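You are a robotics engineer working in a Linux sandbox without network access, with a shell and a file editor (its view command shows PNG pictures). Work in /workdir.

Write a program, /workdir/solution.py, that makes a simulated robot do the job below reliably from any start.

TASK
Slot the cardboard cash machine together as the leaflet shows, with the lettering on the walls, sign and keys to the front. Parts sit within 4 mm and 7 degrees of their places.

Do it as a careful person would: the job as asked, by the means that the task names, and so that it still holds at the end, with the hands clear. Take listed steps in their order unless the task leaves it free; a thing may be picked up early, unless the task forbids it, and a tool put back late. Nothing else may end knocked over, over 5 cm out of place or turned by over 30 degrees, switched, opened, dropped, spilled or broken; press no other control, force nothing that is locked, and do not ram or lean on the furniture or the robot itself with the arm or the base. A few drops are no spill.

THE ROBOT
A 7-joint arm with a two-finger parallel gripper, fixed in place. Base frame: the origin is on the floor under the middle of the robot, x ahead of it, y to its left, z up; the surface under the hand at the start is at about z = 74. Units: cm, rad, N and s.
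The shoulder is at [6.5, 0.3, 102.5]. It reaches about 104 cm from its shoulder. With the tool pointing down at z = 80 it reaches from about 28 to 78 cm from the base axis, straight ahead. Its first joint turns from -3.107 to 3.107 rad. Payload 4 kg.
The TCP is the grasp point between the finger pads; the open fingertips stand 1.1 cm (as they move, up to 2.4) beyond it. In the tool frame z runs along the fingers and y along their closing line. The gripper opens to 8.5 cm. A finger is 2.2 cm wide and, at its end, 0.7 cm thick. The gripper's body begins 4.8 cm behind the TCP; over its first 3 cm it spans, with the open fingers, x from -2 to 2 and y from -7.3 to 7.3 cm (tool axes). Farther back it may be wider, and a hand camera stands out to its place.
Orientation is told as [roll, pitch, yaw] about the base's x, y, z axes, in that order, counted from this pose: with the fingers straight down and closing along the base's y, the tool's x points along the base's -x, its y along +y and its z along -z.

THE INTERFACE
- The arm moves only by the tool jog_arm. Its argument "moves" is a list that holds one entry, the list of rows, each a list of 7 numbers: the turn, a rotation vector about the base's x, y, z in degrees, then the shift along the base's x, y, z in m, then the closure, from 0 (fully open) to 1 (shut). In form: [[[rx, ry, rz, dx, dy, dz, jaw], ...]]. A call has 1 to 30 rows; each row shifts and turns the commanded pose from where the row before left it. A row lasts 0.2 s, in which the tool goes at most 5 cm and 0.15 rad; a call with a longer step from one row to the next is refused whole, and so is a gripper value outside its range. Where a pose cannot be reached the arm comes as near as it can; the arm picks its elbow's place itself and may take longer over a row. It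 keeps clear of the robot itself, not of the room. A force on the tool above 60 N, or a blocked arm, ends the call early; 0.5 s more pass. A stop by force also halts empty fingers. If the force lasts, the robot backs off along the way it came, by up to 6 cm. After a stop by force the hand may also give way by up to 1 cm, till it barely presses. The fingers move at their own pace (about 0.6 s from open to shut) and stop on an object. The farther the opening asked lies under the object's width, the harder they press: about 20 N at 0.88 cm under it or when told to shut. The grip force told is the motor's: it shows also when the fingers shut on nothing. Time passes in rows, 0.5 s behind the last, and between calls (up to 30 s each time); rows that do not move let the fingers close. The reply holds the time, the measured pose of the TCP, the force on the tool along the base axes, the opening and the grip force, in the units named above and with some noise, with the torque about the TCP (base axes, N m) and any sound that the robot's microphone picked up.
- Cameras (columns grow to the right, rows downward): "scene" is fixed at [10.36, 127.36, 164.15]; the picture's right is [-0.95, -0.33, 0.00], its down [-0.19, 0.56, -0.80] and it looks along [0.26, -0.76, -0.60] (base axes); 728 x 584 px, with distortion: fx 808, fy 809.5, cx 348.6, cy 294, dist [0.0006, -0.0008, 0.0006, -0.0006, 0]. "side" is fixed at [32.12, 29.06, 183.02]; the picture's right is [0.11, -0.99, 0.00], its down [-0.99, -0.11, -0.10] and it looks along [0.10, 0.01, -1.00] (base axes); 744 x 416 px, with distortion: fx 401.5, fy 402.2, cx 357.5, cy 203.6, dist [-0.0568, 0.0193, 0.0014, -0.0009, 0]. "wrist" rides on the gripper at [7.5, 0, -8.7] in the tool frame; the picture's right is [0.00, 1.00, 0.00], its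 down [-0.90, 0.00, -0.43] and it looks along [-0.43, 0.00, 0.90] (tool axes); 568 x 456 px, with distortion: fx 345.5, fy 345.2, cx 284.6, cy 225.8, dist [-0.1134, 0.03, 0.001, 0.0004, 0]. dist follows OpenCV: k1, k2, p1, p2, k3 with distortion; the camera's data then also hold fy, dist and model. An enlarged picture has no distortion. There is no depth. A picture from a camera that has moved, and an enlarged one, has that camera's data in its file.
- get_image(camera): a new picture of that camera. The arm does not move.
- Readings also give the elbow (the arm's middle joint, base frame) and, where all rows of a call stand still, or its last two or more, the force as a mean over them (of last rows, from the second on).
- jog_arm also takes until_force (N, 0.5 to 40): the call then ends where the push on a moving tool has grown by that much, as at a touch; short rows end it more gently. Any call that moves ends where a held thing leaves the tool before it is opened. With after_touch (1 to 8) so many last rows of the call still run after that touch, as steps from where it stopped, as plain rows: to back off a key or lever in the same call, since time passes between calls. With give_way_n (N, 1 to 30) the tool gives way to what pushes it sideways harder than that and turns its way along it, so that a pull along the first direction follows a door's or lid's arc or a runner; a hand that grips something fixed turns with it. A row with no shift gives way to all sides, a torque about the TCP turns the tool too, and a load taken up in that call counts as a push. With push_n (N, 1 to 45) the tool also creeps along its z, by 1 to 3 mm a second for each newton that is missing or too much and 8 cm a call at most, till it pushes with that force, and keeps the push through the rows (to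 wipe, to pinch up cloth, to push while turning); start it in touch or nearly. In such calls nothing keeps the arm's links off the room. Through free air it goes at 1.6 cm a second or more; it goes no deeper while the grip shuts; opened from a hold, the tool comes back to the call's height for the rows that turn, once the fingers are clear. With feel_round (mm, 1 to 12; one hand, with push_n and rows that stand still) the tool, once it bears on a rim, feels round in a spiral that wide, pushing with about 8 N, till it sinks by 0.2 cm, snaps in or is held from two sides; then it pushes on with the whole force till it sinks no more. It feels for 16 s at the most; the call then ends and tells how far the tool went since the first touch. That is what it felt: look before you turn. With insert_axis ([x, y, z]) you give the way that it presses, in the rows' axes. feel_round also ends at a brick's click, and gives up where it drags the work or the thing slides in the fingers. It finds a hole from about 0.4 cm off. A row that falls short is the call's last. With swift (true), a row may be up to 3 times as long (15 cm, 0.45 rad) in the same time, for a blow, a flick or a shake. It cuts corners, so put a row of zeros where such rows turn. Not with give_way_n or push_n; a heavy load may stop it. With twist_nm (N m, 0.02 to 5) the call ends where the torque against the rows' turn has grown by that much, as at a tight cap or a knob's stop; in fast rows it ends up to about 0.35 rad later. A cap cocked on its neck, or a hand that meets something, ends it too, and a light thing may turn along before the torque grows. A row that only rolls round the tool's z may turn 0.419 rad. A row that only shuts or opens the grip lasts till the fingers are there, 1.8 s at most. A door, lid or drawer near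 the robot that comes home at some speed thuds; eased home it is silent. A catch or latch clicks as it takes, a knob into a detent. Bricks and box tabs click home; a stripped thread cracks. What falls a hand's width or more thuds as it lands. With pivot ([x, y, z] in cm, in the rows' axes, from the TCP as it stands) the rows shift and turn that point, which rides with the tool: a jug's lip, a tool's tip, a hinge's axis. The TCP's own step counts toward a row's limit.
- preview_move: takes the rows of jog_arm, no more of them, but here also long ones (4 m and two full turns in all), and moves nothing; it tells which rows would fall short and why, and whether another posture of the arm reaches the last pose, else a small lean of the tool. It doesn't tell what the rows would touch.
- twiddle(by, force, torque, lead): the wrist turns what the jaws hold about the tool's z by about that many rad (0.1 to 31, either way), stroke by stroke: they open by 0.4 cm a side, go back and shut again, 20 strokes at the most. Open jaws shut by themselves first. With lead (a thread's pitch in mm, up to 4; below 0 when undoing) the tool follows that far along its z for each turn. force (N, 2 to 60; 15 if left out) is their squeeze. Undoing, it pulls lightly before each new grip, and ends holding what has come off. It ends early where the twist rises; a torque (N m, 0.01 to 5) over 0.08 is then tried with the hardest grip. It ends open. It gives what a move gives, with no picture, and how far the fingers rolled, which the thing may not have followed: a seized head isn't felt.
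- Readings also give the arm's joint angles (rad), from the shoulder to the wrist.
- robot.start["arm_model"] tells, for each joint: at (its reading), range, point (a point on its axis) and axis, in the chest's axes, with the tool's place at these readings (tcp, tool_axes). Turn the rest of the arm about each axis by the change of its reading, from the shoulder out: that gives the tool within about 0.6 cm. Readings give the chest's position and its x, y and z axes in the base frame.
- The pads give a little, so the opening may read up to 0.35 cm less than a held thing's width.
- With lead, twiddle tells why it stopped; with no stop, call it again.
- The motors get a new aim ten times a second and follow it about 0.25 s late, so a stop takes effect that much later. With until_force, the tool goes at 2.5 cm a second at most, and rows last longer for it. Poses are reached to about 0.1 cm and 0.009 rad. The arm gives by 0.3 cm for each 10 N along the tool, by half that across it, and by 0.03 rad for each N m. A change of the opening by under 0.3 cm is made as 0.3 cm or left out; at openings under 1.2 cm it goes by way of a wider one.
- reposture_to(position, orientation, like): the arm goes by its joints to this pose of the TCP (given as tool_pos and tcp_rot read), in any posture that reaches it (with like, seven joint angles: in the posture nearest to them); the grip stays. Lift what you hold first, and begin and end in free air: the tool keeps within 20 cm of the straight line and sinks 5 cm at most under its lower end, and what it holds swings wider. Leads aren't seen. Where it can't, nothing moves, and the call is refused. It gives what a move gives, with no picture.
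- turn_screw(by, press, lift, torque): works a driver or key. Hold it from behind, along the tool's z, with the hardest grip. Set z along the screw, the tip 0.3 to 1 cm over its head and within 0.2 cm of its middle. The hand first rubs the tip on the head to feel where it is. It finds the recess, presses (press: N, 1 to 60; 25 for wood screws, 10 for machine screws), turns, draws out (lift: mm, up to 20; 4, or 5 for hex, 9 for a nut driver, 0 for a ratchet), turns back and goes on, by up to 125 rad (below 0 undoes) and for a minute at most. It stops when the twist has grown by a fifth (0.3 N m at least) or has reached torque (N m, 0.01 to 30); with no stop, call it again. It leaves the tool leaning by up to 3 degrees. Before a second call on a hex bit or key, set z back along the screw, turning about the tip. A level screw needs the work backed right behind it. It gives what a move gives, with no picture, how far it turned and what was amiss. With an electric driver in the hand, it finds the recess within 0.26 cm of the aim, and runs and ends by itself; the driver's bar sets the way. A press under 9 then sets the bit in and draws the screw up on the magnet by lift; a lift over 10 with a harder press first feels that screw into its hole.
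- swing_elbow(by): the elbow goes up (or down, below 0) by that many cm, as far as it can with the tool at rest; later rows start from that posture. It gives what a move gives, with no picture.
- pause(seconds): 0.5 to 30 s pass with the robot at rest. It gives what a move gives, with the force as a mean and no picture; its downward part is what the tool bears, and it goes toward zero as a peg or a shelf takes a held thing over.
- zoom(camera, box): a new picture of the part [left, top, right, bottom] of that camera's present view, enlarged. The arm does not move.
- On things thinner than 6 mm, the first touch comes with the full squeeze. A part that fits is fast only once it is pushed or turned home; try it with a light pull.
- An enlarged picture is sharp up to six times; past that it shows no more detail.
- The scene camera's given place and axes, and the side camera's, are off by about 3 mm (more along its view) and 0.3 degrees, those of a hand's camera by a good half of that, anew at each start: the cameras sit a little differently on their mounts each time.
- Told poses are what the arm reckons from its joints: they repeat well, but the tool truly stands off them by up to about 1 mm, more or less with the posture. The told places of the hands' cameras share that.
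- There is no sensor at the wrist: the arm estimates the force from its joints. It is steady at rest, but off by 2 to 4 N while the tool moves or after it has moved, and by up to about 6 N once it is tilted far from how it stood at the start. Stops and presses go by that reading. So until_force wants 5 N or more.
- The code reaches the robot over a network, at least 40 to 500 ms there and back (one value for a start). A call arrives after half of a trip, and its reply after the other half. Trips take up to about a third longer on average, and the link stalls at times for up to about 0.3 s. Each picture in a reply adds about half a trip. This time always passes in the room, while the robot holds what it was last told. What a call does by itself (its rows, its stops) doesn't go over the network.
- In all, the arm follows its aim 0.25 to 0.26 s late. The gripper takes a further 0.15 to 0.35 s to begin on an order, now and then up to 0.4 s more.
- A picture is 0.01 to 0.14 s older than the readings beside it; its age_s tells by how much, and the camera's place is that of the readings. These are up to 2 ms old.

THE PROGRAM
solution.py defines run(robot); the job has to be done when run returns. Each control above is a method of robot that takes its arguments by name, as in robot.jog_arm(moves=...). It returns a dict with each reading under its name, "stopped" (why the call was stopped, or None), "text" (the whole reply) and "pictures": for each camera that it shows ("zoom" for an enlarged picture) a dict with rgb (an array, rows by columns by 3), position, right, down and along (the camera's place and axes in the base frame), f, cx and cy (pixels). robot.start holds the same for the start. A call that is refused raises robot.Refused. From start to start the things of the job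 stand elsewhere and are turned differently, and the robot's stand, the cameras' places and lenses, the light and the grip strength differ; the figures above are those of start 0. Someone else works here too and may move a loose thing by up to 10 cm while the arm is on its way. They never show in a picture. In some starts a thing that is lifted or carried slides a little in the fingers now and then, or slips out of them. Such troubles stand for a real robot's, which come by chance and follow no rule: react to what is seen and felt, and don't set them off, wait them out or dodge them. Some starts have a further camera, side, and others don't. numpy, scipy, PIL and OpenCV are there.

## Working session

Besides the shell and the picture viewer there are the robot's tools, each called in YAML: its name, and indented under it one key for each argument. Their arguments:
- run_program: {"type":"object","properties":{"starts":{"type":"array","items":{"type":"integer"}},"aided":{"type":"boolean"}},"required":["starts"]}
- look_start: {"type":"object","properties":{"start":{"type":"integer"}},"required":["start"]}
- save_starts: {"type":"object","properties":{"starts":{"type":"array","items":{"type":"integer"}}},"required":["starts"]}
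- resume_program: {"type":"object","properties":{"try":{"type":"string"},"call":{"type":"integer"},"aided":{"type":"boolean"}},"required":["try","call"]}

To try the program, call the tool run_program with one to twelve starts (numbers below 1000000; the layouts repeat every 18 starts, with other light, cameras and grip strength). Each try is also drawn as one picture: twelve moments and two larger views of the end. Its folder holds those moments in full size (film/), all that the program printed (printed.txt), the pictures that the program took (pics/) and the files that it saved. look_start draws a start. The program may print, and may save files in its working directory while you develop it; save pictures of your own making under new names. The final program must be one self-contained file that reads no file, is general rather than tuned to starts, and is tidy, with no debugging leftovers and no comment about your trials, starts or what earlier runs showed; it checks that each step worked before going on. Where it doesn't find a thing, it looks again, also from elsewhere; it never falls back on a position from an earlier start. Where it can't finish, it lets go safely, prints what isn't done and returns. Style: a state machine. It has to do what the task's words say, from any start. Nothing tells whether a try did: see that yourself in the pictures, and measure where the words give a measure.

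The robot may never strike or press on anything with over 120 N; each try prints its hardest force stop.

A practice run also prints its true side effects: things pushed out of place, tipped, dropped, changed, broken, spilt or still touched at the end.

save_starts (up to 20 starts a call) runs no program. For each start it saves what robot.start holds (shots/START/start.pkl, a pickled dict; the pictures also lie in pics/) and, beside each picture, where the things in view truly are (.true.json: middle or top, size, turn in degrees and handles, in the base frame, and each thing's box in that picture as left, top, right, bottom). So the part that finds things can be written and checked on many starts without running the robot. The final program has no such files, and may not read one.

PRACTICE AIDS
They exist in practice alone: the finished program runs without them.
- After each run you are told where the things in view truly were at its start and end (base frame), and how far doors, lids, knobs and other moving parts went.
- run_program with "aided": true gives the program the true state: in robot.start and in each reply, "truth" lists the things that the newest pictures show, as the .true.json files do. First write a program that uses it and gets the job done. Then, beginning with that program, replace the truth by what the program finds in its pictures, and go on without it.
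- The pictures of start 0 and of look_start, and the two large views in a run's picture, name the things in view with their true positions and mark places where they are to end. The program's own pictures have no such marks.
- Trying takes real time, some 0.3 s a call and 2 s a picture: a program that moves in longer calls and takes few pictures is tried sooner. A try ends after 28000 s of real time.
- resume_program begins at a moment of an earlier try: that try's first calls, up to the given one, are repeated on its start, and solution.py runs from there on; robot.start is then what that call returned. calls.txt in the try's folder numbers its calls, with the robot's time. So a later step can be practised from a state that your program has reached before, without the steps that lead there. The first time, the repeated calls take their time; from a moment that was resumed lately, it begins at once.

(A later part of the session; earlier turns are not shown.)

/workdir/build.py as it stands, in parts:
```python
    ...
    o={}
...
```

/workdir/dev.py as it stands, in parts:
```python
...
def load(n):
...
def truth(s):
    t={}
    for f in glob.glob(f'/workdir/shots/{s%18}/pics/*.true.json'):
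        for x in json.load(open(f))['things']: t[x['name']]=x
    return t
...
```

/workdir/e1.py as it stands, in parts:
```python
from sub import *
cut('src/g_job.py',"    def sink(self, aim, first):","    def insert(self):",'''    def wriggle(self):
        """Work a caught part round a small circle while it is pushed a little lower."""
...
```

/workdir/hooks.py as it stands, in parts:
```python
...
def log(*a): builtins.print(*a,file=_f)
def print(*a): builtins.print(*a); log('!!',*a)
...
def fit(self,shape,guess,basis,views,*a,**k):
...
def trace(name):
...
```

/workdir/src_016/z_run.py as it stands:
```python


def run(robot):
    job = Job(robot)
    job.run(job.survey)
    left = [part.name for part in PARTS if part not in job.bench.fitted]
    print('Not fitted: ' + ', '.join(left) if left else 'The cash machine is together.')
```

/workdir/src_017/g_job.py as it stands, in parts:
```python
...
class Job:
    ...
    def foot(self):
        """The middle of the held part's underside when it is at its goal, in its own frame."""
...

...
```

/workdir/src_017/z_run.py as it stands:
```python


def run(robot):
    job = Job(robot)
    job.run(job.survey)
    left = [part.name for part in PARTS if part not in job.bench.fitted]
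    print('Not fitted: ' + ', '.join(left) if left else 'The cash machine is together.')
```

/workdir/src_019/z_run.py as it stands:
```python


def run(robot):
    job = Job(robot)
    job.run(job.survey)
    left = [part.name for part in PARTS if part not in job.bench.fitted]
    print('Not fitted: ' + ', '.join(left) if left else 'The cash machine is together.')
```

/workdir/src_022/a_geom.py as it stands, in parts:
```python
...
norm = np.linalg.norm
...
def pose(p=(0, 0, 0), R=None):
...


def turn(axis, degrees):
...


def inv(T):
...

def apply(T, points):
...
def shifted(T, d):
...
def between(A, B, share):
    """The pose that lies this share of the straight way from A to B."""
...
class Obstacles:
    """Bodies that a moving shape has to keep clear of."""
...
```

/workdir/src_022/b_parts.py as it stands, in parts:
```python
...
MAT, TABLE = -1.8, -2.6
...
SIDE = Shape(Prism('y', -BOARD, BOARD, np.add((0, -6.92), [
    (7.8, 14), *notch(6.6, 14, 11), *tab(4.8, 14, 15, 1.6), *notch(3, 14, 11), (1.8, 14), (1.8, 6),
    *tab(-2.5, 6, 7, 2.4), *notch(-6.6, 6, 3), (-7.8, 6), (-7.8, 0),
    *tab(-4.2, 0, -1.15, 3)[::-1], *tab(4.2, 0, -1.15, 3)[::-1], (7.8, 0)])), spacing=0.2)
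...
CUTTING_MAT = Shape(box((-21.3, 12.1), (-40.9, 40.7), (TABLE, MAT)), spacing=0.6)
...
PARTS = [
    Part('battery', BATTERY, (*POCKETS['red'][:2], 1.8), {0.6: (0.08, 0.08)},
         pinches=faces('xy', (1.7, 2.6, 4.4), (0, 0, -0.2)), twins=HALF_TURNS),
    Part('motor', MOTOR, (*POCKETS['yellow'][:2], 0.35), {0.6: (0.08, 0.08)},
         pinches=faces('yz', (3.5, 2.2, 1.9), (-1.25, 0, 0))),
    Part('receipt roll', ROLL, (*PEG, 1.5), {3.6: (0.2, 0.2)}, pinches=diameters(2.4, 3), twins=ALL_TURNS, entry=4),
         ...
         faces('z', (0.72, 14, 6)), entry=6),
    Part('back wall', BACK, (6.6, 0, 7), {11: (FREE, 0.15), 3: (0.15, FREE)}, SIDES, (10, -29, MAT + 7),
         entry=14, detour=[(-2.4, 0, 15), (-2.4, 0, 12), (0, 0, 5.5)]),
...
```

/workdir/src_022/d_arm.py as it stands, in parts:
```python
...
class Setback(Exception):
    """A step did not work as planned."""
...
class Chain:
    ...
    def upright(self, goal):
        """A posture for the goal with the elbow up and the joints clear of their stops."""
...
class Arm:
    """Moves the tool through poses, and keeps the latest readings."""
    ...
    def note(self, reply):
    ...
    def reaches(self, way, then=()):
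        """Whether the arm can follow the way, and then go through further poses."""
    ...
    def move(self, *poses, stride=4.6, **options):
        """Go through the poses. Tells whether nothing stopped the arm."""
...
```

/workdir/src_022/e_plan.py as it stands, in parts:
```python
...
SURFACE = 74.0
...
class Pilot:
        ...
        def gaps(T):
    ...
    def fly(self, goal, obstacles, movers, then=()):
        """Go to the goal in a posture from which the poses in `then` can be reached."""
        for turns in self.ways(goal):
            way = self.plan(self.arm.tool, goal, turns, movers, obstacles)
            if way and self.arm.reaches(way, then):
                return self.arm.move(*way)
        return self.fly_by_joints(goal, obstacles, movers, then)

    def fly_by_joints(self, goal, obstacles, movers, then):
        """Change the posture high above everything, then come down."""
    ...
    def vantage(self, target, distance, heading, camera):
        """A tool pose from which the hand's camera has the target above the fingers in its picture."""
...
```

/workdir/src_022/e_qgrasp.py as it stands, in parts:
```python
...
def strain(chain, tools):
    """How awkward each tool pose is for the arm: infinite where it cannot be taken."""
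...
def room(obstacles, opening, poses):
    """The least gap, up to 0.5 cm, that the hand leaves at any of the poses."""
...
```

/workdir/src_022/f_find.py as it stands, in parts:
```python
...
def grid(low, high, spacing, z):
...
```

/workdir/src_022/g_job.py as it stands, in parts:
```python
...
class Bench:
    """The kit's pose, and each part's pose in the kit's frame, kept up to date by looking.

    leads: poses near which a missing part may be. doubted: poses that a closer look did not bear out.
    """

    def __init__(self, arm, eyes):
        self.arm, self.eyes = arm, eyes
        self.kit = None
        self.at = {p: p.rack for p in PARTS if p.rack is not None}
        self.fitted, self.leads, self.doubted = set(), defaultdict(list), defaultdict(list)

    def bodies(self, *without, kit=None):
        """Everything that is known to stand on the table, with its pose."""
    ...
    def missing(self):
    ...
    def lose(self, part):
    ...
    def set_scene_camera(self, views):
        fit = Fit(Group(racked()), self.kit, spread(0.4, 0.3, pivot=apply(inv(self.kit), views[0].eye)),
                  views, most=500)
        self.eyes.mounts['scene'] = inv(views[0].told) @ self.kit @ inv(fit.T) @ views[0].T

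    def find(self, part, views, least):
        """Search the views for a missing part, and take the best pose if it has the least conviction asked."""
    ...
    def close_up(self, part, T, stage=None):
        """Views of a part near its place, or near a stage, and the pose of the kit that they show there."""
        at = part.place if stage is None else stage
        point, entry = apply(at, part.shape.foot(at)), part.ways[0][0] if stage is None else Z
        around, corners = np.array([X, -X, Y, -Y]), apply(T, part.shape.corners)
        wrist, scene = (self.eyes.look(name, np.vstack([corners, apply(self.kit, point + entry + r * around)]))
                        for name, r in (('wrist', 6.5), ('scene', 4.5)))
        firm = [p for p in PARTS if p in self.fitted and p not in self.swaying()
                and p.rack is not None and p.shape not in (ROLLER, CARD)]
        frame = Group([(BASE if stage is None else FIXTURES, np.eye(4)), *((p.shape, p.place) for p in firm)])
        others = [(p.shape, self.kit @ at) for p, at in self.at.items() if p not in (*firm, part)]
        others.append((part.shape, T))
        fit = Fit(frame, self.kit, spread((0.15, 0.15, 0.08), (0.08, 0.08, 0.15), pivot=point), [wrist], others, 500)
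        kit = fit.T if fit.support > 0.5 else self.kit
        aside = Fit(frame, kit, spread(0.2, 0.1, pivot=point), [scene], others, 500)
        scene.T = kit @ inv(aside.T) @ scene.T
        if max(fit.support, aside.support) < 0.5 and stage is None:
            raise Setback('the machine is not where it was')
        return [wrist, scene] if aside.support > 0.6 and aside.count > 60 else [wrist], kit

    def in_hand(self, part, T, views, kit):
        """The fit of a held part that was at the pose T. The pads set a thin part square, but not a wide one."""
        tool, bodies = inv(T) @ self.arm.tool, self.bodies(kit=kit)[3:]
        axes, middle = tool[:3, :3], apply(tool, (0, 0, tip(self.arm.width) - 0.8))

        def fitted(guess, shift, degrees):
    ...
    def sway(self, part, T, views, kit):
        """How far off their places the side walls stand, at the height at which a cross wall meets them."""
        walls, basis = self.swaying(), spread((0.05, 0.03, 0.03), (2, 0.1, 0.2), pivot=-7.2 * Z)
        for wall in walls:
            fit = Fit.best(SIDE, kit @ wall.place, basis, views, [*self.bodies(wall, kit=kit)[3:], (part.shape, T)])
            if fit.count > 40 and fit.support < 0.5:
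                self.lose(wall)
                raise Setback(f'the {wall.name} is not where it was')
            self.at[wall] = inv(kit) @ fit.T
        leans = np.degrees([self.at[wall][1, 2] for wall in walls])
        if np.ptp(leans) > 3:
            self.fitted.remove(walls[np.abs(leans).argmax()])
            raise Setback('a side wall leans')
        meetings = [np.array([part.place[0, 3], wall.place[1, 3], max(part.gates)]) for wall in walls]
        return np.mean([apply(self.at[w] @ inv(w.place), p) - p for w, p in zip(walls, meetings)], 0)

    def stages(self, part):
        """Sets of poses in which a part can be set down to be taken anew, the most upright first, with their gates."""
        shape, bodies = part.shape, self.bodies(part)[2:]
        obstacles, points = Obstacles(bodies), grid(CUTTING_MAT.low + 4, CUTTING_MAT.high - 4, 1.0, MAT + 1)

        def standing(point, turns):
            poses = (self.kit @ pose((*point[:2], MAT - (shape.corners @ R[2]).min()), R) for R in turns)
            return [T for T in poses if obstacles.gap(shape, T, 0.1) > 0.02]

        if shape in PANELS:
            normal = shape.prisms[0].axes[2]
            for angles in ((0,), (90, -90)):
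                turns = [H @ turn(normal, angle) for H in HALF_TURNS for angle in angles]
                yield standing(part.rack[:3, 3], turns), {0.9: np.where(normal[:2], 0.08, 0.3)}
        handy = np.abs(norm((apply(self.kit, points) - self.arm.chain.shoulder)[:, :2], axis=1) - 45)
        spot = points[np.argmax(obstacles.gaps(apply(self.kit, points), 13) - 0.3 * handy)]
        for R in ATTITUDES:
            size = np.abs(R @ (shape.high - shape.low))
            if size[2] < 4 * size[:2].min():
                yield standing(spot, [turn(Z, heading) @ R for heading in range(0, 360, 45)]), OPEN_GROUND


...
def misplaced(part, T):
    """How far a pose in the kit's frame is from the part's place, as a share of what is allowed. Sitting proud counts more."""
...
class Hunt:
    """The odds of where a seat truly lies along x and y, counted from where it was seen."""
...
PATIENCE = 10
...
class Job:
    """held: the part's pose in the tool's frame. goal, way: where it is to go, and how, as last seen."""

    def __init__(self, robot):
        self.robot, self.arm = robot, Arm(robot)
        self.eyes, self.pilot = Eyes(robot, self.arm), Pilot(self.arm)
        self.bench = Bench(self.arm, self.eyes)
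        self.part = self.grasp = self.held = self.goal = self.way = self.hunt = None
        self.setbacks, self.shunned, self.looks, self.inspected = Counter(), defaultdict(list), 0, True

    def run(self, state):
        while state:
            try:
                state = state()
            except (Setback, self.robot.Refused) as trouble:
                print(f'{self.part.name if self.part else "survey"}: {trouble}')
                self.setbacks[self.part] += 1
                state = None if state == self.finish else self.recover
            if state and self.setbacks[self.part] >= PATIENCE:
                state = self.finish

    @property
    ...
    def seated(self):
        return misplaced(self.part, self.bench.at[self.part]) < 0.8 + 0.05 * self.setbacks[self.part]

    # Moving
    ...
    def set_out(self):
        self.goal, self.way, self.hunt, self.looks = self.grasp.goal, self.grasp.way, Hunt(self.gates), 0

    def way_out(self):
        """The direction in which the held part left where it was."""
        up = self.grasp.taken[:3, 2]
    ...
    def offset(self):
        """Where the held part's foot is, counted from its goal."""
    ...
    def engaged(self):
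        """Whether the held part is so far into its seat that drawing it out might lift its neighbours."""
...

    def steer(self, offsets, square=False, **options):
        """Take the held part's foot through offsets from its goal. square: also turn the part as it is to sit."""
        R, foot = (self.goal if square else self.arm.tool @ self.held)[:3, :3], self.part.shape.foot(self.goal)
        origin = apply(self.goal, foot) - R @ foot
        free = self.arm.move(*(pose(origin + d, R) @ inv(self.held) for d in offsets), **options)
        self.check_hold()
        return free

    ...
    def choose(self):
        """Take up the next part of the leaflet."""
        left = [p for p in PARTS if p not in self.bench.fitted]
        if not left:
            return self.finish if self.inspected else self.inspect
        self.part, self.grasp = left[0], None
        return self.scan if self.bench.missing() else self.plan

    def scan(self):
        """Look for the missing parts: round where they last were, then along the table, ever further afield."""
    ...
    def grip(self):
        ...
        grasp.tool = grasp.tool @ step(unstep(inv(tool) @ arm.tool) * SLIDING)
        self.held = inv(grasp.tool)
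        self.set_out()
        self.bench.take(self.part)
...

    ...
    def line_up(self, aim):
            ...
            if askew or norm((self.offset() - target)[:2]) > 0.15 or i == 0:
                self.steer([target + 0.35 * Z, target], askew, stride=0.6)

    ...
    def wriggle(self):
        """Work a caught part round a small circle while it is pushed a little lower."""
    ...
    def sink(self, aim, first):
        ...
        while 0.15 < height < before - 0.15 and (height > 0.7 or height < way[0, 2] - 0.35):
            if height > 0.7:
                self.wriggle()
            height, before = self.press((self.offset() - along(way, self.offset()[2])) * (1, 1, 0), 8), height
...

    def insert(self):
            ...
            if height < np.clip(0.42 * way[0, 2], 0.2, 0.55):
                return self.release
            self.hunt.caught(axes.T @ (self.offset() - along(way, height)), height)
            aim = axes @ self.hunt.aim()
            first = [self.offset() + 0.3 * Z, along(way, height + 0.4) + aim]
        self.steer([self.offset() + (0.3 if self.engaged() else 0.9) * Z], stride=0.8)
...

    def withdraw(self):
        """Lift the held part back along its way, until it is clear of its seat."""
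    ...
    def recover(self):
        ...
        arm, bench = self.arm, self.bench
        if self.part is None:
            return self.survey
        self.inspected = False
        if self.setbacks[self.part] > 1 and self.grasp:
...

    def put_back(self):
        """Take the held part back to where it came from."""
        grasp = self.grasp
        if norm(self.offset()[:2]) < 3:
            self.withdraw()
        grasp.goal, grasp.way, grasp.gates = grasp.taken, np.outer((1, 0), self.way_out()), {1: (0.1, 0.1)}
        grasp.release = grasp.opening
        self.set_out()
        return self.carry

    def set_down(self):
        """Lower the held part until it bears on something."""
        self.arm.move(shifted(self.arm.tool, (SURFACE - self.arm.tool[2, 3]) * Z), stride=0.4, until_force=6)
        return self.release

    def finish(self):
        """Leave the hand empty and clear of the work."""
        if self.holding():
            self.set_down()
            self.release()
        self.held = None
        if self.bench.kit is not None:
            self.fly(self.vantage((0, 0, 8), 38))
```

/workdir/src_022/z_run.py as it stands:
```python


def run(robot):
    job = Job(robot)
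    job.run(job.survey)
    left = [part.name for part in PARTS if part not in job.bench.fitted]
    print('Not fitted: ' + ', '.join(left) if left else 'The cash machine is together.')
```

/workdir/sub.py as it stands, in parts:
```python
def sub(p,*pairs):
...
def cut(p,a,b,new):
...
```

```bash
cd /workdir && cat src/f_find.py && cat sub.py
```

```text
# ----------------------------------------------------------------------------
# Finding things
# ----------------------------------------------------------------------------

def racked():
    """The kit as it is laid out on its mat, in its own frame."""
    return [(BASE, np.eye(4)), (CUTTING_MAT, np.eye(4)), *((p.shape, p.rack) for p in PARTS if p.rack is not None)]


def find_kit(view):
    """The kit's rough pose, from the blue mat with the brown base on it."""
    xs, ys = np.arange(-70.0, 130), np.arange(-130.0, 130)
    ground = np.stack([*np.meshgrid(xs, ys), np.full((len(ys), len(xs)), SURFACE + 1.5)], -1)
    pixels = view.project(ground)
    rgb = view.sample(pixels) + 8
    blue = np.log(rgb[..., 2] / rgb[..., 0])
    shown = view.shows(pixels)
    blue = (shown & (blue > np.mean(np.percentile(blue[shown], (80, 99.3))))).astype(np.float32)
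    around = np.stack([*np.meshgrid(np.arange(-50.0, 51), np.arange(-50.0, 51)), np.zeros((101, 101))], -1)
    guesses = []
    for heading in range(0, 360, 3):
        p = around @ turn(Z, heading)

        def inside(shape, margin):
            return ((p > shape.low - margin) & (p < shape.high + margin))[..., :2].all(-1)

        template = 3.0 * inside(CUTTING_MAT, 0) - 2.0 * inside(CUTTING_MAT, 8) - 4.0 * inside(BASE, 0)
        _, score, _, (i, j) = cv2.minMaxLoc(cv2.matchTemplate(blue, template.astype(np.float32), cv2.TM_CCORR))
        guesses.append((-score, xs[i + 50], ys[j + 50], heading))
    kit, fits = Group(racked()), []
    for _, x, y, heading in sorted(guesses)[:4]:
        guess = pose((x, y, SURFACE - TABLE), turn(Z, heading))
        rough = Fit(kit, guess, spread((1.5, 1.5, 0.2), (0.1, 0.1, 3)), [view], most=700)
        fits.append(Fit(kit, rough.T, spread(0.3, (0.2, 0.2, 0.4)), [view], most=700))
    return max(fits, key=lambda fit: fit.support)


# Ranges of log(red / green), log(blue / green) and log(brightness), counted from the mat's colour.
COLOURS = {
    'red': ((0.52, 9), (-0.55, 0.25), (-1.3, 9)),
    'yellow': ((0.15, 0.55), (-9, -0.72), (-0.8, 9)),
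    'green': ((-0.4, 0.14), (-9, -0.75), (-0.3, 9)),
    'mint': ((-0.05, 0.17), (-0.65, -0.3), (-0.9, 9)),
    'blue': ((-9, -0.1), (-0.1, 0.4), (0.0, 9)),
    'teal': ((-0.06, 0.17), (-0.36, -0.13), (-0.6, 9)),
    'purple': ((0.25, 0.9), (0.1, 9), (-1.2, 9)),
    'orange': ((0.45, 1.1), (-1.1, -0.45), (-0.9, 9)),
    'card': ((0.22, 0.62), (-0.85, -0.36), (-1.3, 9)),
    'white': ((0.06, 0.33), (-0.38, -0.12), (-0.5, 9)),
    'metal': ((0.08, 0.42), (-0.42, -0.04), (-9, 9)),
}


def remembered(method):
    """Keep a method's results in the memory of its object."""
    def recall(self, key):
        if (method, key) not in self.memory:
            self.memory[method, key] = method(self, key)
        return self.memory[method, key]
    return recall


class Clues:
    """What a view shows of parts that are looked for: colours, and edges that no known body accounts for."""

    def __init__(self, view, kit, bodies):
        self.view, self.kit, self.bodies, self.memory = view, kit, bodies, {}
        logs = np.log(view.rgb + 8)
        tone = np.stack([logs[..., 0] - logs[..., 1], logs[..., 2] - logs[..., 1], logs.max(2)], -1)
        ground = apply(kit, grid(CUTTING_MAT.low, CUTTING_MAT.high, 1.0, MAT))
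        pixels = view.project(ground)[view.sees(ground, bodies)]
        mat = view.sample(pixels[None], tone)[0] if len(pixels) else np.zeros((0, 3))
        mat = mat[mat[:, 1] - mat[:, 0] > 0.15]
        self.tone = tone - np.float32(np.median(mat, 0) if len(mat) > 10 else (-0.14, 0.17, 4.8))
        self.per_cm = view.f[0] / norm(view.onto(view.size / 2, kit[2, 3] + MAT) - view.eye)

    @remembered
    def tint(self, colour):
        """How well each pixel goes with a colour, from -1 to 1."""
        low, high = np.array(COLOURS[colour]).T
        fits = (np.minimum(self.tone - low, high - self.tone).min(2) / 0.04).clip(-1, 1)
        return (np.minimum(fits, self.standing_out()) if colour == 'white' else fits).astype(np.float32)

    @remembered
    def new_tint(self, colour):
        """The same, without what the known bodies explain. Beyond the mat, much looks like card."""
        def cover(points, value):
            cv2.fillConvexPoly(most, cv2.convexHull(self.view.project(points).clip(-9e3, 9e3).astype(np.int32)), value)

        most = np.full_like(self.tint(colour), colour != 'card')
        around = apply(self.kit, grid(CUTTING_MAT.low - 2, CUTTING_MAT.high + 2, 1.0, MAT))
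        cover(around[apply(inv(self.view.T), around)[:, 2] > 5], 1)
        for shape, T in self.bodies[2:]:
            for prism in (p for p in shape.prisms if p.colour == colour):
                cover(apply(T, Shape(prism).corners), 0)
        return np.minimum(self.tint(colour), most)

    def standing_out(self):
        """How much brighter each pixel is than any long stretch of the picture that it lies in."""
        light = self.tone[..., 2].astype(np.float32)
        small = cv2.resize(light, None, fx=4 / self.per_cm, fy=4 / self.per_cm, interpolation=cv2.INTER_AREA)
        ground = np.full_like(small, -9)
        for a in np.radians(np.arange(0, 180, 15)):
            dx, dy = round(14 * np.cos(a)), round(14 * np.sin(a))
            line = cv2.line(np.zeros((29, 29), np.uint8), (14 - dx, 14 - dy), (14 + dx, 14 + dy), 1)
            ground = np.maximum(ground, cv2.morphologyEx(small, cv2.MORPH_OPEN, line))
        return ((light - cv2.resize(ground, light.shape[::-1]) - 0.05) / 0.08).clip(-0.1, 1)

    @cached_property
    def new_edges(self):
        """The strength of unexplained edges in eight directions, at 8 pixels a centimetre."""
        scale = 8 / self.per_cm
        rgb = cv2.resize(self.view.rgb, None, fx=scale, fy=scale, interpolation=cv2.INTER_AREA)
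        dx, dy = (cv2.Sobel(rgb, -1, k, 1 - k) / 4 / (rgb.mean(2, keepdims=True) + 60) for k in (1, 0))
        across = np.array([norm(dy * np.cos(a) - dx * np.sin(a), axis=2) for a in np.arange(8) * np.pi / 8])
        contrast = (across - 1.5 * np.roll(across, 4, 0) - 0.02).clip(0)
        unknown, points = np.ones(rgb.shape[:2], np.float32), Group(self.bodies[1:]).edges[:, 0]
        for pixel in self.view.project(points[self.view.sees(points, self.bodies)]) * scale:
            cv2.circle(unknown, pixel.astype(int).tolist(), 2, 0, -1)
        return (contrast / (contrast + 0.08) * unknown).astype(np.float16)

    @remembered
    def lines(self, slack):
        """The new edges, widened by so many pixels."""
        disc = cv2.getStructuringElement(cv2.MORPH_ELLIPSE, (2 * slack + 1,) * 2)
        wide = np.array([cv2.GaussianBlur(cv2.dilate(np.float32(e), disc), (0, 0), slack / 2) for e in self.new_edges])
        return np.float16(wide - 0.5 * wide.mean(0))

    def match(self, shape, poses, tint):
        """For each pose: the share of the shape's skin that shows its colour, less the share that does not."""
        rows, colours = shape.skin
        chosen = thinned(np.flatnonzero(colours != 'any'), 160)
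        (points, normals), colours = rows[chosen].transpose(1, 0, 2), colours[chosen]
        R, p = poses[:, :3, :3], poses[:, :3, 3]
        facing = (np.einsum('nij,ni->nj', R, unit(self.view.eye - p)) @ normals.T).clip(0)
        pixels = self.view.project(points @ R.transpose(0, 2, 1) + p[:, None])
        facing *= self.view.shows(pixels) * np.where(np.isin(colours, ('green', 'blue')), 3, 1)
        return sum((self.view.sample(pixels[:, colours == c], tint(c)) * facing[:, colours == c]).sum(1)
                   for c in set(colours)) * 4 / len(points)

    def outline(self, shape, poses, slack):
        """For each pose: how well new edges run along the shape's outline."""
        p, along, n1, n2 = thinned(shape.edges, 499).transpose(1, 0, 2)
        to_eye = np.einsum('nij,ni->nj', poses[:, :3, :3], self.view.eye - poses[:, :3, 3])
        n, i = thinned(np.argwhere((to_eye @ n1.T) * (to_eye @ n2.T) < 0), 50 * len(poses)).T
        a, b = (self.view.project(np.einsum('nij,nj->ni', poses[n, :3, :3], q) + poses[n, :3, 3])
                for q in (p[i], p[i] + 0.1 * along[i]))
        lines, shown = self.lines(slack), self.view.shows(a)
        u, v = (a * shown[:, None] * 8 / self.per_cm).astype(int).clip(0, np.array(lines.shape[:0:-1]) - 1).T
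        found = lines[np.rint(np.arctan2(*(b - a).T[::-1]) * 8 / np.pi).astype(int) % 8, v, u] * shown
        return np.bincount(n, found, len(poses)) / np.bincount(n, minlength=len(poses)).clip(1)


def grid(low, high, spacing, z):
    x, y = np.meshgrid(*(np.arange(low[i], high[i], spacing) for i in (0, 1)))
    return np.c_[x.ravel(), y.ravel(), np.full(x.size, z)]


ATTITUDES = [np.eye(3), turn(Y, 90), turn(X, 90), turn(Y, -90), turn(X, -90), turn(X, 180)]


class Relief:
    """The heights, in the kit's frame, on which a part can come to rest: the table, the mat and the bodies."""

    def __init__(self, kit, bodies):
        self.heights = np.full((640, 640), TABLE, np.float32)
        for shape, T in bodies:
            if shape is not ROOM:
                points = apply(inv(kit) @ T, np.vstack([shape.edges[:, 0], shape.skin[0][:, 0]]))
                np.maximum.at(self.heights, self.cells(points), points[:, 2])
        self.heights = cv2.morphologyEx(self.heights, cv2.MORPH_CLOSE, np.ones((7, 7)))

    @staticmethod
    def cells(points):
        return tuple((4 * points[..., k] + 320).astype(int).clip(0, 639) for k in (0, 1))

    def under(self, points):
        return self.heights[self.cells(points)]

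    def rest(self, shape, poses, tilts=()):
        """The poses lowered till the shape touches, and tilted by these angles where that lets it sink."""
        points = np.vstack([thinned(shape.edges[:, 0], 120), thinned(shape.skin[0][:, 0], 80)]) - shape.middle

        def lowered(R):
            arms = points @ R.transpose(0, 2, 1)
            needs = self.under(arms + poses[:, None, :3, 3]) - arms[..., 2]
            return arms, needs, needs.max(1)

        poses = poses @ pose(shape.middle)
        arms, needs, poses[:, 2, 3] = lowered(poses[:, :3, :3])
        for angle in np.radians(tilts):
            bearing = (needs - poses[:, 2:3, 3] + angle * points.std()).clip(0)
            axes = unit(np.cross(np.einsum('nk,nki->ni', bearing, arms), Z))
            R = Rotation.from_rotvec(angle * axes).as_matrix() @ poses[:, :3, :3]
            tried = lowered(R)
            lower = tried[2] < poses[:, 2, 3]
            for old, new in zip((poses[:, :3, :3], arms, needs, poses[:, 2, 3]), (R, *tried)):
                old[lower] = new[lower]
        return poses @ pose(-shape.middle)


def spots(colour, height, clues, relief):
    """Places of the kit's frame that newly show a colour at a height above the relief, the likeliest first."""
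    points = grid(CUTTING_MAT.low - 14, CUTTING_MAT.high + 14, 0.5, 0)
    points[:, 2] = relief.under(points) + height
    total, seen = np.zeros(len(points)), np.zeros(len(points))
    for c in clues:
        fits = c.new_tint(colour).clip(0)
        peak = cv2.GaussianBlur(fits, (0, 0), 0.6 * c.per_cm) - cv2.blur(fits, (int(14 * c.per_cm),) * 2)
        pixels = c.view.project(apply(c.kit, points))
        shown = c.view.shows(pixels)
        total[shown] += peak[tuple(pixels[shown].astype(int).T[::-1])]
        seen += shown
    worth = total / (seen + 0.7)
    points, found = points[np.argsort(-worth)[:np.sum(worth > 0.06)]], []
    while len(points) and len(found) < 3:
        found.append(points[0])
        points = points[norm((points - points[0])[:, :2], axis=1) > 3]
    return found


def guesses(shape, attitude, spot, doubt, clues, relief):
    """Resting poses that best explain the clues, with the origin of the attitude within a doubt of a spot."""
    rng, kit = np.random.default_rng(0), clues[0].kit
    around = apply(kit, spot + doubt * np.array([X, -X, Y, -Y, 0 * Z]))
    clues = sorted(clues, key=lambda c: -c.view.sees(around, c.bodies).sum() - c.per_cm / 100)[:4]

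    def scattered(poses, copies, shift, lean, twist):
        poses = np.repeat(poses, copies, 0)
        turns = rng.normal(size=(len(poses), 3)) * np.radians([lean, lean, twist])
        poses[:, :3, :3] = Rotation.from_rotvec(turns).as_matrix() @ poses[:, :3, :3]
        poses[:, :2, 3] += rng.normal(size=(len(poses), 2)) * shift
        return poses

    poses = np.array([pose(spot, turn(Z, heading)) @ attitude for heading in range(0, 360, 15)])
    fine = 25 / norm(shape.high - shape.low)
    for copies, shift, lean, twist, tilts, slack, kept in (
            (round(45 * doubt), doubt, 3, 7, (25, 15, 8, 4), 5, 40), (20, 0.6, 6, 2 * fine, (8, 4, 2), 3, 16),
            (25, 0.25, 3, fine, (3, 1.5), 2, 10), (25, 0.1, 1.5, 0.4 * fine, (1,), 1, 3)):
        poses = relief.rest(shape, np.vstack([poses, scattered(poses, copies, shift, lean, twist)]), tilts)
        score = sum(c.match(shape, kit @ poses, c.new_tint).clip(0) + 2 * c.outline(shape, kit @ poses, slack)
                    for c in clues)
        order, best = np.argsort(-score), []
        while len(order) and len(best) < kept:
            best.append(order[0])
            order = order[norm((poses[order] - poses[order[0]]) * (4, 4, 4, 1), axis=(1, 2)) > 0.8]
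        poses = poses[best]
    return list(zip(score[best], kit @ poses))


def likeness(shape, fit, clues):
    """How well a fitted shape agrees with the views, in its edges and in its colours: about 1 at best."""
    matches = sorted(c.match(shape, fit.T[None], c.tint)[0] for c in clues)
    return fit.support * np.interp(np.mean(matches[-2:]), (-0.3, 0.15, 1.5), (0, 0.9, 1.2))


def conviction(shape, fit, clues):
    """The likeness, weighed with how much of the outline no other body accounts for."""
    outlines = sorted(c.outline(shape, fit.T[None], 1)[0] for c in clues)
    return 0.75 * likeness(shape, fit, clues) + 0.45 * np.mean(outlines[-2:]) + 0.015 * (fit.T[2, 2] > 0.9)


def search(shape, clues, sites):
    """For each attitude: fits of a shape that lies where its colours show, or near one of the sites."""
    bodies, views = clues[0].bodies, [c.view for c in clues]
    relief, obstacles = Relief(clues[0].kit, bodies), Obstacles(bodies)
    rows, colours = shape.skin
    for R in ATTITUDES:
        on_top = colours[rows[:, 1] @ R[2] > 0.5]
        colour = next(c for c in COLOURS if c in (colours if set(on_top) == {'any'} else on_top))
        patch = rows[colours == colour, 0] @ R.T
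        attitude = pose(-np.r_[patch[:, :2].mean(0), 0], R)
        height = np.percentile(patch[:, 2], 70) - (shape.corners @ R.T)[:, 2].min()
        seeds = [(spot, max(0.9, 0.5 * norm(patch[:, :2].std(0)))) for spot in spots(colour, height, clues, relief)]
        found = [g for spot, doubt in seeds + [(site, 4.5) for site in sites]
                 for g in guesses(shape, attitude, spot, doubt, clues, relief)]
        rough = (Fit(shape, T, spread(0.25, 6), views, bodies, 120) for _, T in sorted(found, key=lambda g: -g[0])[:3])
        fits = (Fit(shape, fit.T, spread(0.1, 3), views, bodies, 120) for fit in rough)
        yield [fit for fit in fits if obstacles.gap(shape, fit.T, 0.1) > -0.4]
def sub(p,*pairs):
    s=open(p).read()
    for a,b in pairs:
        assert s.count(a)==1,(p,a,s.count(a)); s=s.replace(a,b)
    open(p,'w').write(s)
def cut(p,a,b,new):
    s=open(p).read(); i=s.index(a); j=s.index(b,i+1) if b else len(s)
    open(p,'w').write(s[:i]+new+s[j:])
```

```bash
cd /workdir && cat > ed5.py <<'E'
from sub import *
G='src/g_job.py'
sub(G,
("""    leads: poses near which a missing part may be. doubted: poses that a closer look did not bear out.
""","""    from_aside: the kit's pose as the scene camera last showed it well.
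    leads: poses near which a missing part may be. doubted: poses that a closer look did not bear out.
"""),
("        self.kit = None\n","        self.kit = self.from_aside = None\n"),
("""@ inv(fit.T) @ views[0].T
""","""@ inv(fit.T) @ views[0].T
        self.from_aside = self.kit
"""),
("""        scene.T = kit @ inv(aside.T) @ scene.T
        if max(fit.support, aside.support) < 0.5 and stage is None:
            raise Setback('the machine is not where it was')
        return [wrist, scene] if aside.support > 0.6 and aside.count > 60 else [wrist], kit
""","""        if max(fit.support, aside.support) < 0.5 and stage is None:
            raise Setback('the machine is not where it was')
        if aside.count > 60:
            if aside.support < 0.6:
                return [wrist], kit
            self.from_aside = aside.T
        scene.T = kit @ inv(self.from_aside) @ scene.T
        return [wrist, scene], kit
"""),
("""            if fit.count > 40 and fit.support < 0.5:
                self.lose(wall)
                raise Setback(f'the {wall.name} is not where it was')
            self.at[wall] = inv(kit) @ fit.T
""","""            if fit.count > 40:
                if fit.support < 0.5:
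                    self.lose(wall)
                    raise Setback(f'the {wall.name} is not where it was')
                self.at[wall] = inv(kit) @ fit.T
"""),
("""        shape, bodies = part.shape, self.bodies(part)[2:]
        obstacles, points = Obstacles(bodies), grid(CUTTING_MAT.low + 4, CUTTING_MAT.high - 4, 1.0, MAT + 1)
""","""        shape, obstacles, spot = part.shape, Obstacles(self.bodies(part)[2:]), self.open_ground(part)
"""),
("""        handy = np.abs(norm((apply(self.kit, points) - self.arm.chain.shoulder)[:, :2], axis=1) - 45)
        spot = points[np.argmax(obstacles.gaps(apply(self.kit, points), 13) - 0.3 * handy)]
""",""),
("""    def stages(self, part):
""","""    def open_ground(self, part):
        \"\"\"A point of the mat with room round it, at a handy distance from the arm.\"\"\"
        points = grid(CUTTING_MAT.low + 4, CUTTING_MAT.high - 4, 1.0, MAT)
        above = apply(self.kit, points + Z)
        unhandy = np.abs(norm((above - self.arm.chain.shoulder)[:, :2], axis=1) - 45)
        return points[np.argmax(Obstacles(self.bodies(part)[2:]).gaps(above, 13) - 0.3 * unhandy)]

    def stages(self, part):
"""),
("""                state = None if state == self.finish else self.recover
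            if state and self.setbacks[self.part] >= PATIENCE:
                state = self.finish
""","""                state = self.recover if self.setbacks[self.part] < PATIENCE + 4 else None
"""),
("""        return misplaced(self.part, self.bench.at[self.part]) < 0.8 + 0.05 * self.setbacks[self.part]
""","""        \"\"\"Whether the part sits well. A side wall has to stand straight, for the cross walls to meet it.\"\"\"
        at = self.bench.at[self.part]
        lean = abs(np.degrees(at[1, 2])) / 1.6 * (self.part.shape is SIDE)
        return max(misplaced(self.part, at), lean) < 0.8 + 0.05 * self.setbacks[self.part]
"""),
("""    def steer(self, offsets""","""    def passable(self):
        \"\"\"Whether the arm can take the part along its way as it now sits in the fingers.\"\"\"
        tools = [shifted(self.goal @ inv(self.held), d) for d in (self.way[0] + 0.5 * Z, *self.way)]
        return self.arm.reaches(tools) and room(Obstacles(self.bench.bodies()), self.grasp.width, tools[::-1]) > -0.05

    def steer(self, offsets"""),
("""        self.part, self.grasp = left[0], None
""","""        self.part, self.grasp = left[0], None
        if self.setbacks[self.part] >= PATIENCE:
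            return self.finish
"""),
("""        self.held = inv(grasp.tool)
""","""        self.held, self.gripped = inv(grasp.tool), arm.tool
"""),
("self.part = self.grasp = self.held = self.goal","self.part = self.grasp = self.gripped = self.held = self.goal"),
("""    \"\"\"held: the part's pose in the tool's frame. goal, way: where it is to go, and how, as last seen.\"\"\"
""","""    \"\"\"The states, and what they share.

    gripped: the tool's pose when it took the part. held: the part's pose in the tool's frame.
    goal, way: where the part is to go, and how, as last seen.
    \"\"\"
"""),
("""Hunt(self.gates)
        if (shift < 0.6""","""Hunt(self.gates)
            if not (self.staging or self.engaged() or self.passable()):
                raise Setback('it has slid too far in the fingers')
        if (shift < 0.6"""),
("self.steer([target + 0.35 * Z, target], askew, stride=0.6)","self.steer([target + 0.35 * Z, target], askew, stride=0.6, until_force=8)"),
("""            if height > 0.7:
                self.wriggle()""","""            if 0.7 < height < way[0, 2] + 0.5:
                self.wriggle()"""),
("""                return self.release
            self.hunt.caught""","""                return self.release
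            if height > way[0, 2] + 0.5:
                break
            self.hunt.caught"""),
("""        if self.part is None:
            return self.survey
""","""        if self.part is None:
            return self.survey if self.setbacks[None] < PATIENCE else None
"""),
)
cut(G,"    def put_back(self):",None,'''    def put_back(self):
        """Take the held part back to where it came from, set as square as the arm's reach allows."""
        grasp, shape = self.grasp, self.part.shape
        if norm(self.offset()[:2]) < 3:
            self.withdraw()
        poses = np.array([between(grasp.taken, self.gripped @ self.held, share) for share in np.linspace(0, 1, 6)])
        undersides = np.array([apply(T, shape.corners)[:, 2].min() for T in poses])
        poses[:, 2, 3] += undersides[0] - undersides
        reached = np.isfinite(strain(self.arm.chain, shifted(poses @ inv(self.held), 2 * Z)))
        grasp.goal, grasp.release = poses[reached.argmax() if reached.any() else -1], grasp.opening
        grasp.way, grasp.gates = np.outer((1, 0), self.way_out()), {1: (0.1, 0.1)}
        self.set_out()
        return self.carry

    def set_down(self):
        """Lower the held part until it bears on something: on open ground, unless it is just above its goal."""
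        arm, bench, T = self.arm, self.bench, self.arm.tool @ self.held
        if norm(self.offset()[:2]) > 3:
            spot = apply(bench.kit, bench.open_ground(self.part)) + (3 + norm(self.part.shape.foot(T))) * Z
            tools = np.array([pose(spot, turn(Z, a) @ T[:3, :3]) for a in range(0, 360, 30)]) @ inv(self.held)
            self.fly(tools[strain(arm.chain, tools).argmin()])
        arm.move(shifted(arm.tool, (SURFACE - arm.tool[2, 3]) * Z), stride=0.4, until_force=6)
        return self.release

    def finish(self):
        """Take the hand clear of the work."""
        self.fly(self.vantage((0, 0, 8), 38))
''')
sub('src/e_plan.py',("""                return self.arm.move(*way)
        return self.fly_by_joints""","""                return self.arm.move(*way)
        if self.chain.upright(goal) is None:
            raise Setback('the arm cannot reach so far')
        return self.fly_by_joints"""))
E
python ed5.py && python build.py dev && grep -n "between(" src/*.py
```

```text
2374 lines
src/a_geom.py:69:def between(A, B, share):
src/e_plan.py:38:            return [limited(between(A, B, (i + 1) / count), share) for i in range(count)]
src/g_job.py:733:        poses = np.array([between(grasp.taken, self.gripped @ self.held, share) for share in np.linspace(0, 1, 6)])
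```

```bash
cd /workdir && cat > mktail.py <<'E'
import sys,json,glob
# mktail.py "START:part,part!,..." ...  ('!' = let it drop on its first carry; 'part!0.8' = at that share of the way)
scen=[]
for a in sys.argv[1:]:
    s,parts=a.split(':'); s=int(s)
    t={x['name']:x for f in glob.glob(f'/workdir/shots/{s%18}/pics/*.true.json') for x in json.load(open(f))['things']}
    b=t['back wall']; scen.append(((b.get('middle') or b.get('top'))[:2],s,parts.split(',')))
open('tail2.py','w').write('\nSCEN='+repr(scen)+'''
T2=dict(plan=None,armed=None,dropped=set(),failed=set())
def scenario(self):
    if T2['plan'] is None:
        p=(self.bench.kit@PARTS[12].rack)[:2,3]; _,s,T2['plan']=min(SCEN,key=lambda x:norm(x[0]-p)); T2['rng']=np.random.default_rng(s)
        print('scenario',s,T2['plan'])
    return {x.split('!')[0]:x.split('!')[1:] for x in T2['plan']}
Bench.missing=lambda self:[p for p in PARTS if p not in self.at and p not in T2['failed']]
def choose(self):
    todo=scenario(self)
    for p in PARTS:
        if self.setbacks[p]>=PATIENCE and p not in T2['failed'] or any(h in [f.name for f in T2['failed']] for h in p.hosts):
            if p not in T2['failed']: print('GIVEN UP',p.name)
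            T2['failed'].add(p)
    left=[p for p in PARTS if p not in self.bench.fitted and p.name in todo and p not in T2['failed']]
    if not left: return self.finish
    self.part,self.grasp=left[0],None
    return self.scan if self.bench.missing() else self.plan
Job.choose=choose; trace('choose')
_carry=Job.carry; _move=Arm.move
def carry(self):
    how=scenario(self)[self.part.name]
    if how and self.part not in T2['dropped']:
        T2['dropped'].add(self.part); T2['armed']=float(how[0]) if how[0] else T2['rng'].uniform(.15,.95)
    return _carry(self)
def move(self,*poses,stride=4.6,**o):
    if T2['armed'] and len(poses)>3:
        rows=self.rows(poses,stride,.145); k=int(T2['armed']*len(rows)); log('   DROP at',round(T2['armed'],2)); T2['armed']=None
        rows=[list(r) for r in rows[:k+2]]
        for r in rows[-2:]: r[6]=max(0,1-(self.width+1.2)/8.55)
        if len(rows)>30: self.robot.jog_arm(moves=[rows[:-10]]); rows=rows[-10:]
        self.robot.jog_arm(moves=[rows]); self.note(self.robot.pause(seconds=1)); self.squeeze=0
        return False
    return _move(self,*poses,stride=stride,**o)
Job.carry=carry; Arm.move=move
''')
E
python -c "
import json,glob
t=json.load(open(glob.glob('/workdir/shots/0/pics/*.true.json')[0])); print([x for x in t['things'] if 'back' in x['name']])"
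python mktail.py '0:right bearer!,left bearer!,back roller!,front roller!,money!' '3:right side wall!,left side wall!,front wall!' '9:right side wall,left side wall,screen!,deck!,roof!,sign!' '4:card sleeve!,right side wall,left side wall,deck,card!,key block!' && python build.py dev limit=2400 patience=6 tail=tail2.py
```

```text
[{'name': 'back wall', 'centre': [65.0, 0.0, 81.8], 'size': [20.4, 14.0, 0.6], 'yaw': -90.0, 'tilt': 90, 'foot_top_z': [74.8, 88.8], 'box': [199, 296, 397, 369]}]Traceback (most recent call last):
  File "/workdir/mktail.py", line 7, in <module>
    b=t['back wall']; scen.append(((b.get('middle') or b.get('top'))[:2],s,parts.split(',')))
                                   ~~~~~~~~~~~~~~~~~~~~~~~~~~~~~~~~~^^^^
TypeError: 'NoneType' object is not subscriptable
```

```bash
cd /workdir && sed -i "s/(b.get('middle') or b.get('top'))/b['centre']/" mktail.py && python mktail.py '0:right bearer!,left bearer!,back roller!,front roller!,money!' '3:right side wall!,left side wall!,front wall!' '9:right side wall,left side wall,back wall,screen!,deck!,roof!,sign!' '4:card sleeve!,right side wall,left side wall,back wall,deck,card!,key block!' && head -2 tail2.py | cut -c1-300 && python build.py dev limit=2400 patience=6 tail=tail2.py
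```

```text
SCEN=[([65.0, 0.0], 0, ['right bearer!', 'left bearer!', 'back roller!', 'front roller!', 'money!']), ([65.0, -5.0], 3, ['right side wall!', 'left side wall!', 'front wall!']), ([65.0, 0.0], 9, ['right side wall', 'left side wall', 'back wall', 'screen!', 'deck!', 'roof!', 'sign!']), ([65.0, 5.0], 4
2410 lines
```

run_program:
  starts: [0,3,9,4]

```text
start 0: the program ran to its end; ended at 430 s after 291 calls; force stops 0; side effects: none; picture: runs/023_start0/film.png
truly, at the start (base frame, cm): yellow motor middle [34.4, 25.8, 75.7], turned 2.0 degrees; red battery middle [34.0, -4.7, 77.2], turned -123.0 degrees; card sleeve middle [34.4, 4.8, 77.5], turned 61.0 degrees; white receipt roll middle [34.0, 9.9, 76.3], turned -178.0 degrees; roller bearer middle [40.0, 58.5, 77.4], turned 0.0 degrees; roller bearer middle [40.0, 54.3, 77.4], turned 0.0 degrees; note roller middle [37.0, 46.5, 76.3], turned 0.0 degrees; note roller middle [42.0, 46.5, 76.3], turned 0.0 degrees; play money bundle middle [36.6, 33.0, 75.4], turned 117.0 degrees; side wall middle [43.0, 67.5, 82.9], turned 0.0 degrees; side wall middle [43.0, 63.0, 82.9], turned 0.0 degrees; front wall middle [55.0, 0.0, 77.8], turned -90.0 degrees; back wall middle [65.0, 0.0, 81.8], turned -90.0 degrees; screen panel middle [60.0, 0.0, 78.8], turned -90.0 degrees; deck panel middle [60.8, 57.5, 77.0], turned -90.0 degrees; key block middle [33.3, 18.5, 75.4], turned -102.0 degrees
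truly, at the end (base frame, cm): yellow motor middle [34.4, 25.8, 75.7], turned 2.0 degrees; red battery middle [34.0, -4.7, 77.2], turned -123.0 degrees; card sleeve middle [34.4, 4.8, 77.5], turned 61.0 degrees; white receipt roll middle [34.0, 9.9, 76.3], turned -178.0 degrees; roller bearer middle [52.9, 36.0, 78.0], turned 0.0 degrees; roller bearer middle [52.9, 28.7, 78.0], turned 180.0 degrees; note roller middle [55.1, 32.3, 79.0], turned 173.0 degrees; note roller middle [50.7, 32.5, 79.0], turned 180.0 degrees; play money bundle middle [52.9, 32.2, 80.5], turned 90.0 degrees; side wall middle [43.0, 67.5, 82.9], turned 0.0 degrees; side wall middle [43.0, 63.0, 82.9], turned 0.0 degrees; front wall middle [55.0, 0.0, 77.8], turned -90.0 degrees; back wall middle [65.0, 0.0, 81.8], turned -90.0 degrees; screen panel middle [60.0, 0.0, 78.8], turned -90.0 degrees; deck panel middle [60.8, 57.5, 77.0], turned -90.0 degrees; key block middle [33.2, 18.5, 75.3], turned -102.0 degrees
scenario 0 ['right bearer!', 'left bearer!', 'back roller!', 'front roller!', 'money!']
right bearer: it has slipped out of the fingers
left bearer: it has slipped out of the fingers
back roller: it has slipped out of the fingers
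front roller: it has slipped out of the fingers
money: it has slipped out of the fingers
fitted 5 sim 429.8 real 747

start 3: the program ran to its end; ended at 389 s after 218 calls; force stops 0; side effects: none; picture: runs/023_start3/film.png
truly, at the start (base frame, cm): yellow motor middle [32.8, -1.0, 75.6], turned -131.0 degrees; red battery middle [39.8, -3.9, 77.2], turned 39.0 degrees; card sleeve middle [35.5, -13.9, 77.5], turned -146.0 degrees; white receipt roll middle [36.8, 15.9, 76.3], turned -84.0 degrees; roller bearer middle [40.0, 53.5, 77.4], turned 0.0 degrees; roller bearer middle [40.0, 49.3, 77.4], turned 0.0 degrees; note roller middle [37.0, 41.5, 76.3], turned 0.0 degrees; note roller middle [42.0, 41.5, 76.3], turned 0.0 degrees; play money bundle middle [38.7, 29.5, 75.4], turned 0.0 degrees; side wall middle [43.0, 62.5, 82.9], turned 0.0 degrees; side wall middle [43.0, 58.0, 82.9], turned 0.0 degrees; front wall middle [55.0, -5.0, 77.8], turned -90.0 degrees; back wall middle [65.0, -5.0, 81.8], turned -90.0 degrees; screen panel middle [60.0, -5.0, 78.8], turned -90.0 degrees; deck panel middle [60.8, 52.5, 77.0], turned -90.0 degrees; key block middle [37.2, 20.9, 75.4], turned 2.0 degrees
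truly, at the end (base frame, cm): yellow motor middle [32.7, -1.0, 75.5], turned -130.0 degrees; red battery middle [39.8, -3.9, 77.2], turned 39.0 degrees; card sleeve middle [35.5, -13.9, 77.5], turned -146.0 degrees; white receipt roll middle [36.8, 15.9, 76.3], turned -84.0 degrees; roller bearer middle [40.0, 53.6, 77.4], turned 0.0 degrees; roller bearer middle [40.0, 49.3, 77.4], turned 0.0 degrees; note roller middle [37.0, 41.5, 76.3], turned 0.0 degrees; note roller middle [42.0, 41.5, 76.3], turned 0.0 degrees; play money bundle middle [38.7, 29.5, 75.4], turned 0.0 degrees; side wall middle [55.0, 32.5, 83.5], turned 0.0 degrees; side wall middle [55.1, 15.5, 83.5], turned 0.0 degrees; front wall middle [48.5, 24.0, 79.6], turned -90.0 degrees; back wall middle [65.0, -5.0, 81.8], turned -90.0 degrees; screen panel middle [60.0, -5.0, 78.8], turned -90.0 degrees; deck panel middle [60.8, 52.5, 77.0], turned -90.0 degrees; key block middle [37.2, 20.9, 75.4], turned 2.0 degrees
scenario 3 ['right side wall!', 'left side wall!', 'front wall!']
right side wall: it has slipped out of the fingers
left side wall: it has slipped out of the fingers
front wall: it has slipped out of the fingers
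fitted 3 sim 388.7 real 790

start 9: the program ran to its end; ended at 494 s after 285 calls; force stops 0; side effects: none; picture: runs/023_start9/film.png
truly, at the start (base frame, cm): yellow motor middle [33.6, -6.3, 75.7], turned -171.0 degrees; red battery middle [40.6, 4.2, 77.2], turned 52.0 degrees; card sleeve middle [40.1, -11.0, 77.5], turned 165.0 degrees; white receipt roll middle [35.5, 7.4, 76.3], turned -56.0 degrees; roller bearer middle [40.0, 58.5, 77.4], turned 0.0 degrees; roller bearer middle [40.0, 54.3, 77.4], turned 0.0 degrees; note roller middle [37.0, 46.5, 76.3], turned 0.0 degrees; note roller middle [42.0, 46.5, 76.3], turned 0.0 degrees; play money bundle middle [35.0, 34.8, 75.4], turned -79.0 degrees; side wall middle [43.0, 67.5, 82.9], turned 0.0 degrees; side wall middle [43.0, 63.0, 82.9], turned 0.0 degrees; front wall middle [55.0, 0.0, 77.8], turned -90.0 degrees; back wall middle [65.0, 0.0, 81.8], turned -90.0 degrees; screen panel middle [60.0, 0.0, 78.8], turned -90.0 degrees; deck panel middle [60.8, 57.5, 77.0], turned -90.0 degrees; key block middle [36.8, 25.4, 75.4], turned -81.0 degrees
truly, at the end (base frame, cm): yellow motor middle [33.6, -6.3, 75.7], turned -171.0 degrees; red battery middle [40.6, 4.2, 77.2], turned 52.0 degrees; card sleeve middle [40.1, -11.0, 77.5], turned 165.0 degrees; white receipt roll middle [35.5, 7.4, 76.3], turned -56.0 degrees; roller bearer middle [52.8, 35.9, 78.0], turned -180.0 degrees; roller bearer middle [52.8, 28.7, 78.0], turned 0.0 degrees; note roller middle [55.0, 32.4, 79.0], turned 169.0 degrees; note roller middle [50.5, 32.3, 79.0], turned 180.0 degrees; play money bundle middle [52.9, 32.4, 80.5], turned -90.0 degrees; side wall middle [43.0, 67.5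, 82.9], turned 0.0 degrees; side wall middle [43.0, 63.0, 82.9], turned 0.0 degrees; front wall middle [55.0, 0.0, 77.8], turned -90.0 degrees; back wall middle [65.0, 0.0, 81.8], turned -90.0 degrees; screen panel middle [60.0, 0.0, 78.8], turned -90.0 degrees; deck panel middle [60.8, 57.5, 77.0], turned -90.0 degrees; key block middle [36.8, 25.4, 75.4], turned -81.0 degrees
scenario 0 ['right bearer!', 'left bearer!', 'back roller!', 'front roller!', 'money!']
right bearer: it has slipped out of the fingers
left bearer: it has slipped out of the fingers
back roller: it has slipped out of the fingers
front roller: it has slipped out of the fingers
money: it has slipped out of the fingers
fitted 5 sim 494.2 real 783

start 4: the program ran to its end; ended at 827 s after 428 calls; force stops 0; side effects: none; picture: runs/023_start4/film.png
truly, at the start (base frame, cm): yellow motor middle [32.5, 40.7, 75.4], turned 94.0 degrees; red battery middle [37.0, 19.1, 77.2], turned -10.0 degrees; card sleeve middle [34.8, 6.9, 77.5], turned -124.0 degrees; white receipt roll middle [35.3, -3.4, 76.3], turned 126.0 degrees; roller bearer middle [40.0, 63.5, 77.4], turned 0.0 degrees; roller bearer middle [40.0, 59.3, 77.4], turned 0.0 degrees; note roller middle [37.0, 51.5, 76.3], turned 0.0 degrees; note roller middle [42.0, 51.5, 76.3], turned 0.0 degrees; play money bundle middle [40.1, 41.0, 75.4], turned -9.0 degrees; side wall middle [43.0, 72.5, 82.9], turned 0.0 degrees; side wall middle [43.0, 68.0, 82.9], turned 0.0 degrees; front wall middle [55.0, 5.0, 77.8], turned -90.0 degrees; back wall middle [65.0, 5.0, 81.8], turned -90.0 degrees; screen panel middle [60.0, 5.0, 78.8], turned -90.0 degrees; deck panel middle [60.8, 62.5, 77.0], turned -90.0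 degrees; key block middle [35.5, 29.7, 75.4], turned -142.0 degrees
truly, at the end (base frame, cm): yellow motor middle [32.4, 40.7, 75.3], turned 94.0 degrees; red battery middle [37.0, 19.1, 77.2], turned -10.0 degrees; card sleeve middle [52.3, 27.7, 78.7], turned -90.0 degrees; white receipt roll middle [35.3, -3.4, 76.3], turned 126.0 degrees; roller bearer middle [40.0, 63.5, 77.4], turned 0.0 degrees; roller bearer middle [40.0, 59.3, 77.4], turned 0.0 degrees; note roller middle [37.0, 51.5, 76.3], turned 0.0 degrees; note roller middle [42.0, 51.5, 76.3], turned 0.0 degrees; play money bundle middle [40.1, 41.0, 75.4], turned -9.0 degrees; side wall middle [55.1, 42.6, 83.5], turned 0.0 degrees; side wall middle [55.0, 25.6, 83.5], turned 0.0 degrees; front wall middle [55.0, 5.0, 77.8], turned -90.0 degrees; back wall middle [61.7, 34.1, 83.6], turned -90.0 degrees; screen panel middle [60.0, 5.0, 78.8], turned -90.0 degrees; deck panel middle [51.8, 34.2, 83.6], turned -90.0 degrees; key block middle [52.0, 34.6, 83.5], turned -90.0 degrees
scenario 4 ['card sleeve!', 'right side wall', 'left side wall', 'back wall', 'deck', 'card!', 'key block!']
card sleeve: it has slipped out of the fingers
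card: it has slipped out of the fingers
card: the card is not where it was
card: the fingers did not close on it as they should
card: the fingers did not close on it as they should
card: it has been shifted
GIVEN UP card
key block: it has slipped out of the fingers
fitted 6 sim 827.3 real 1604
```

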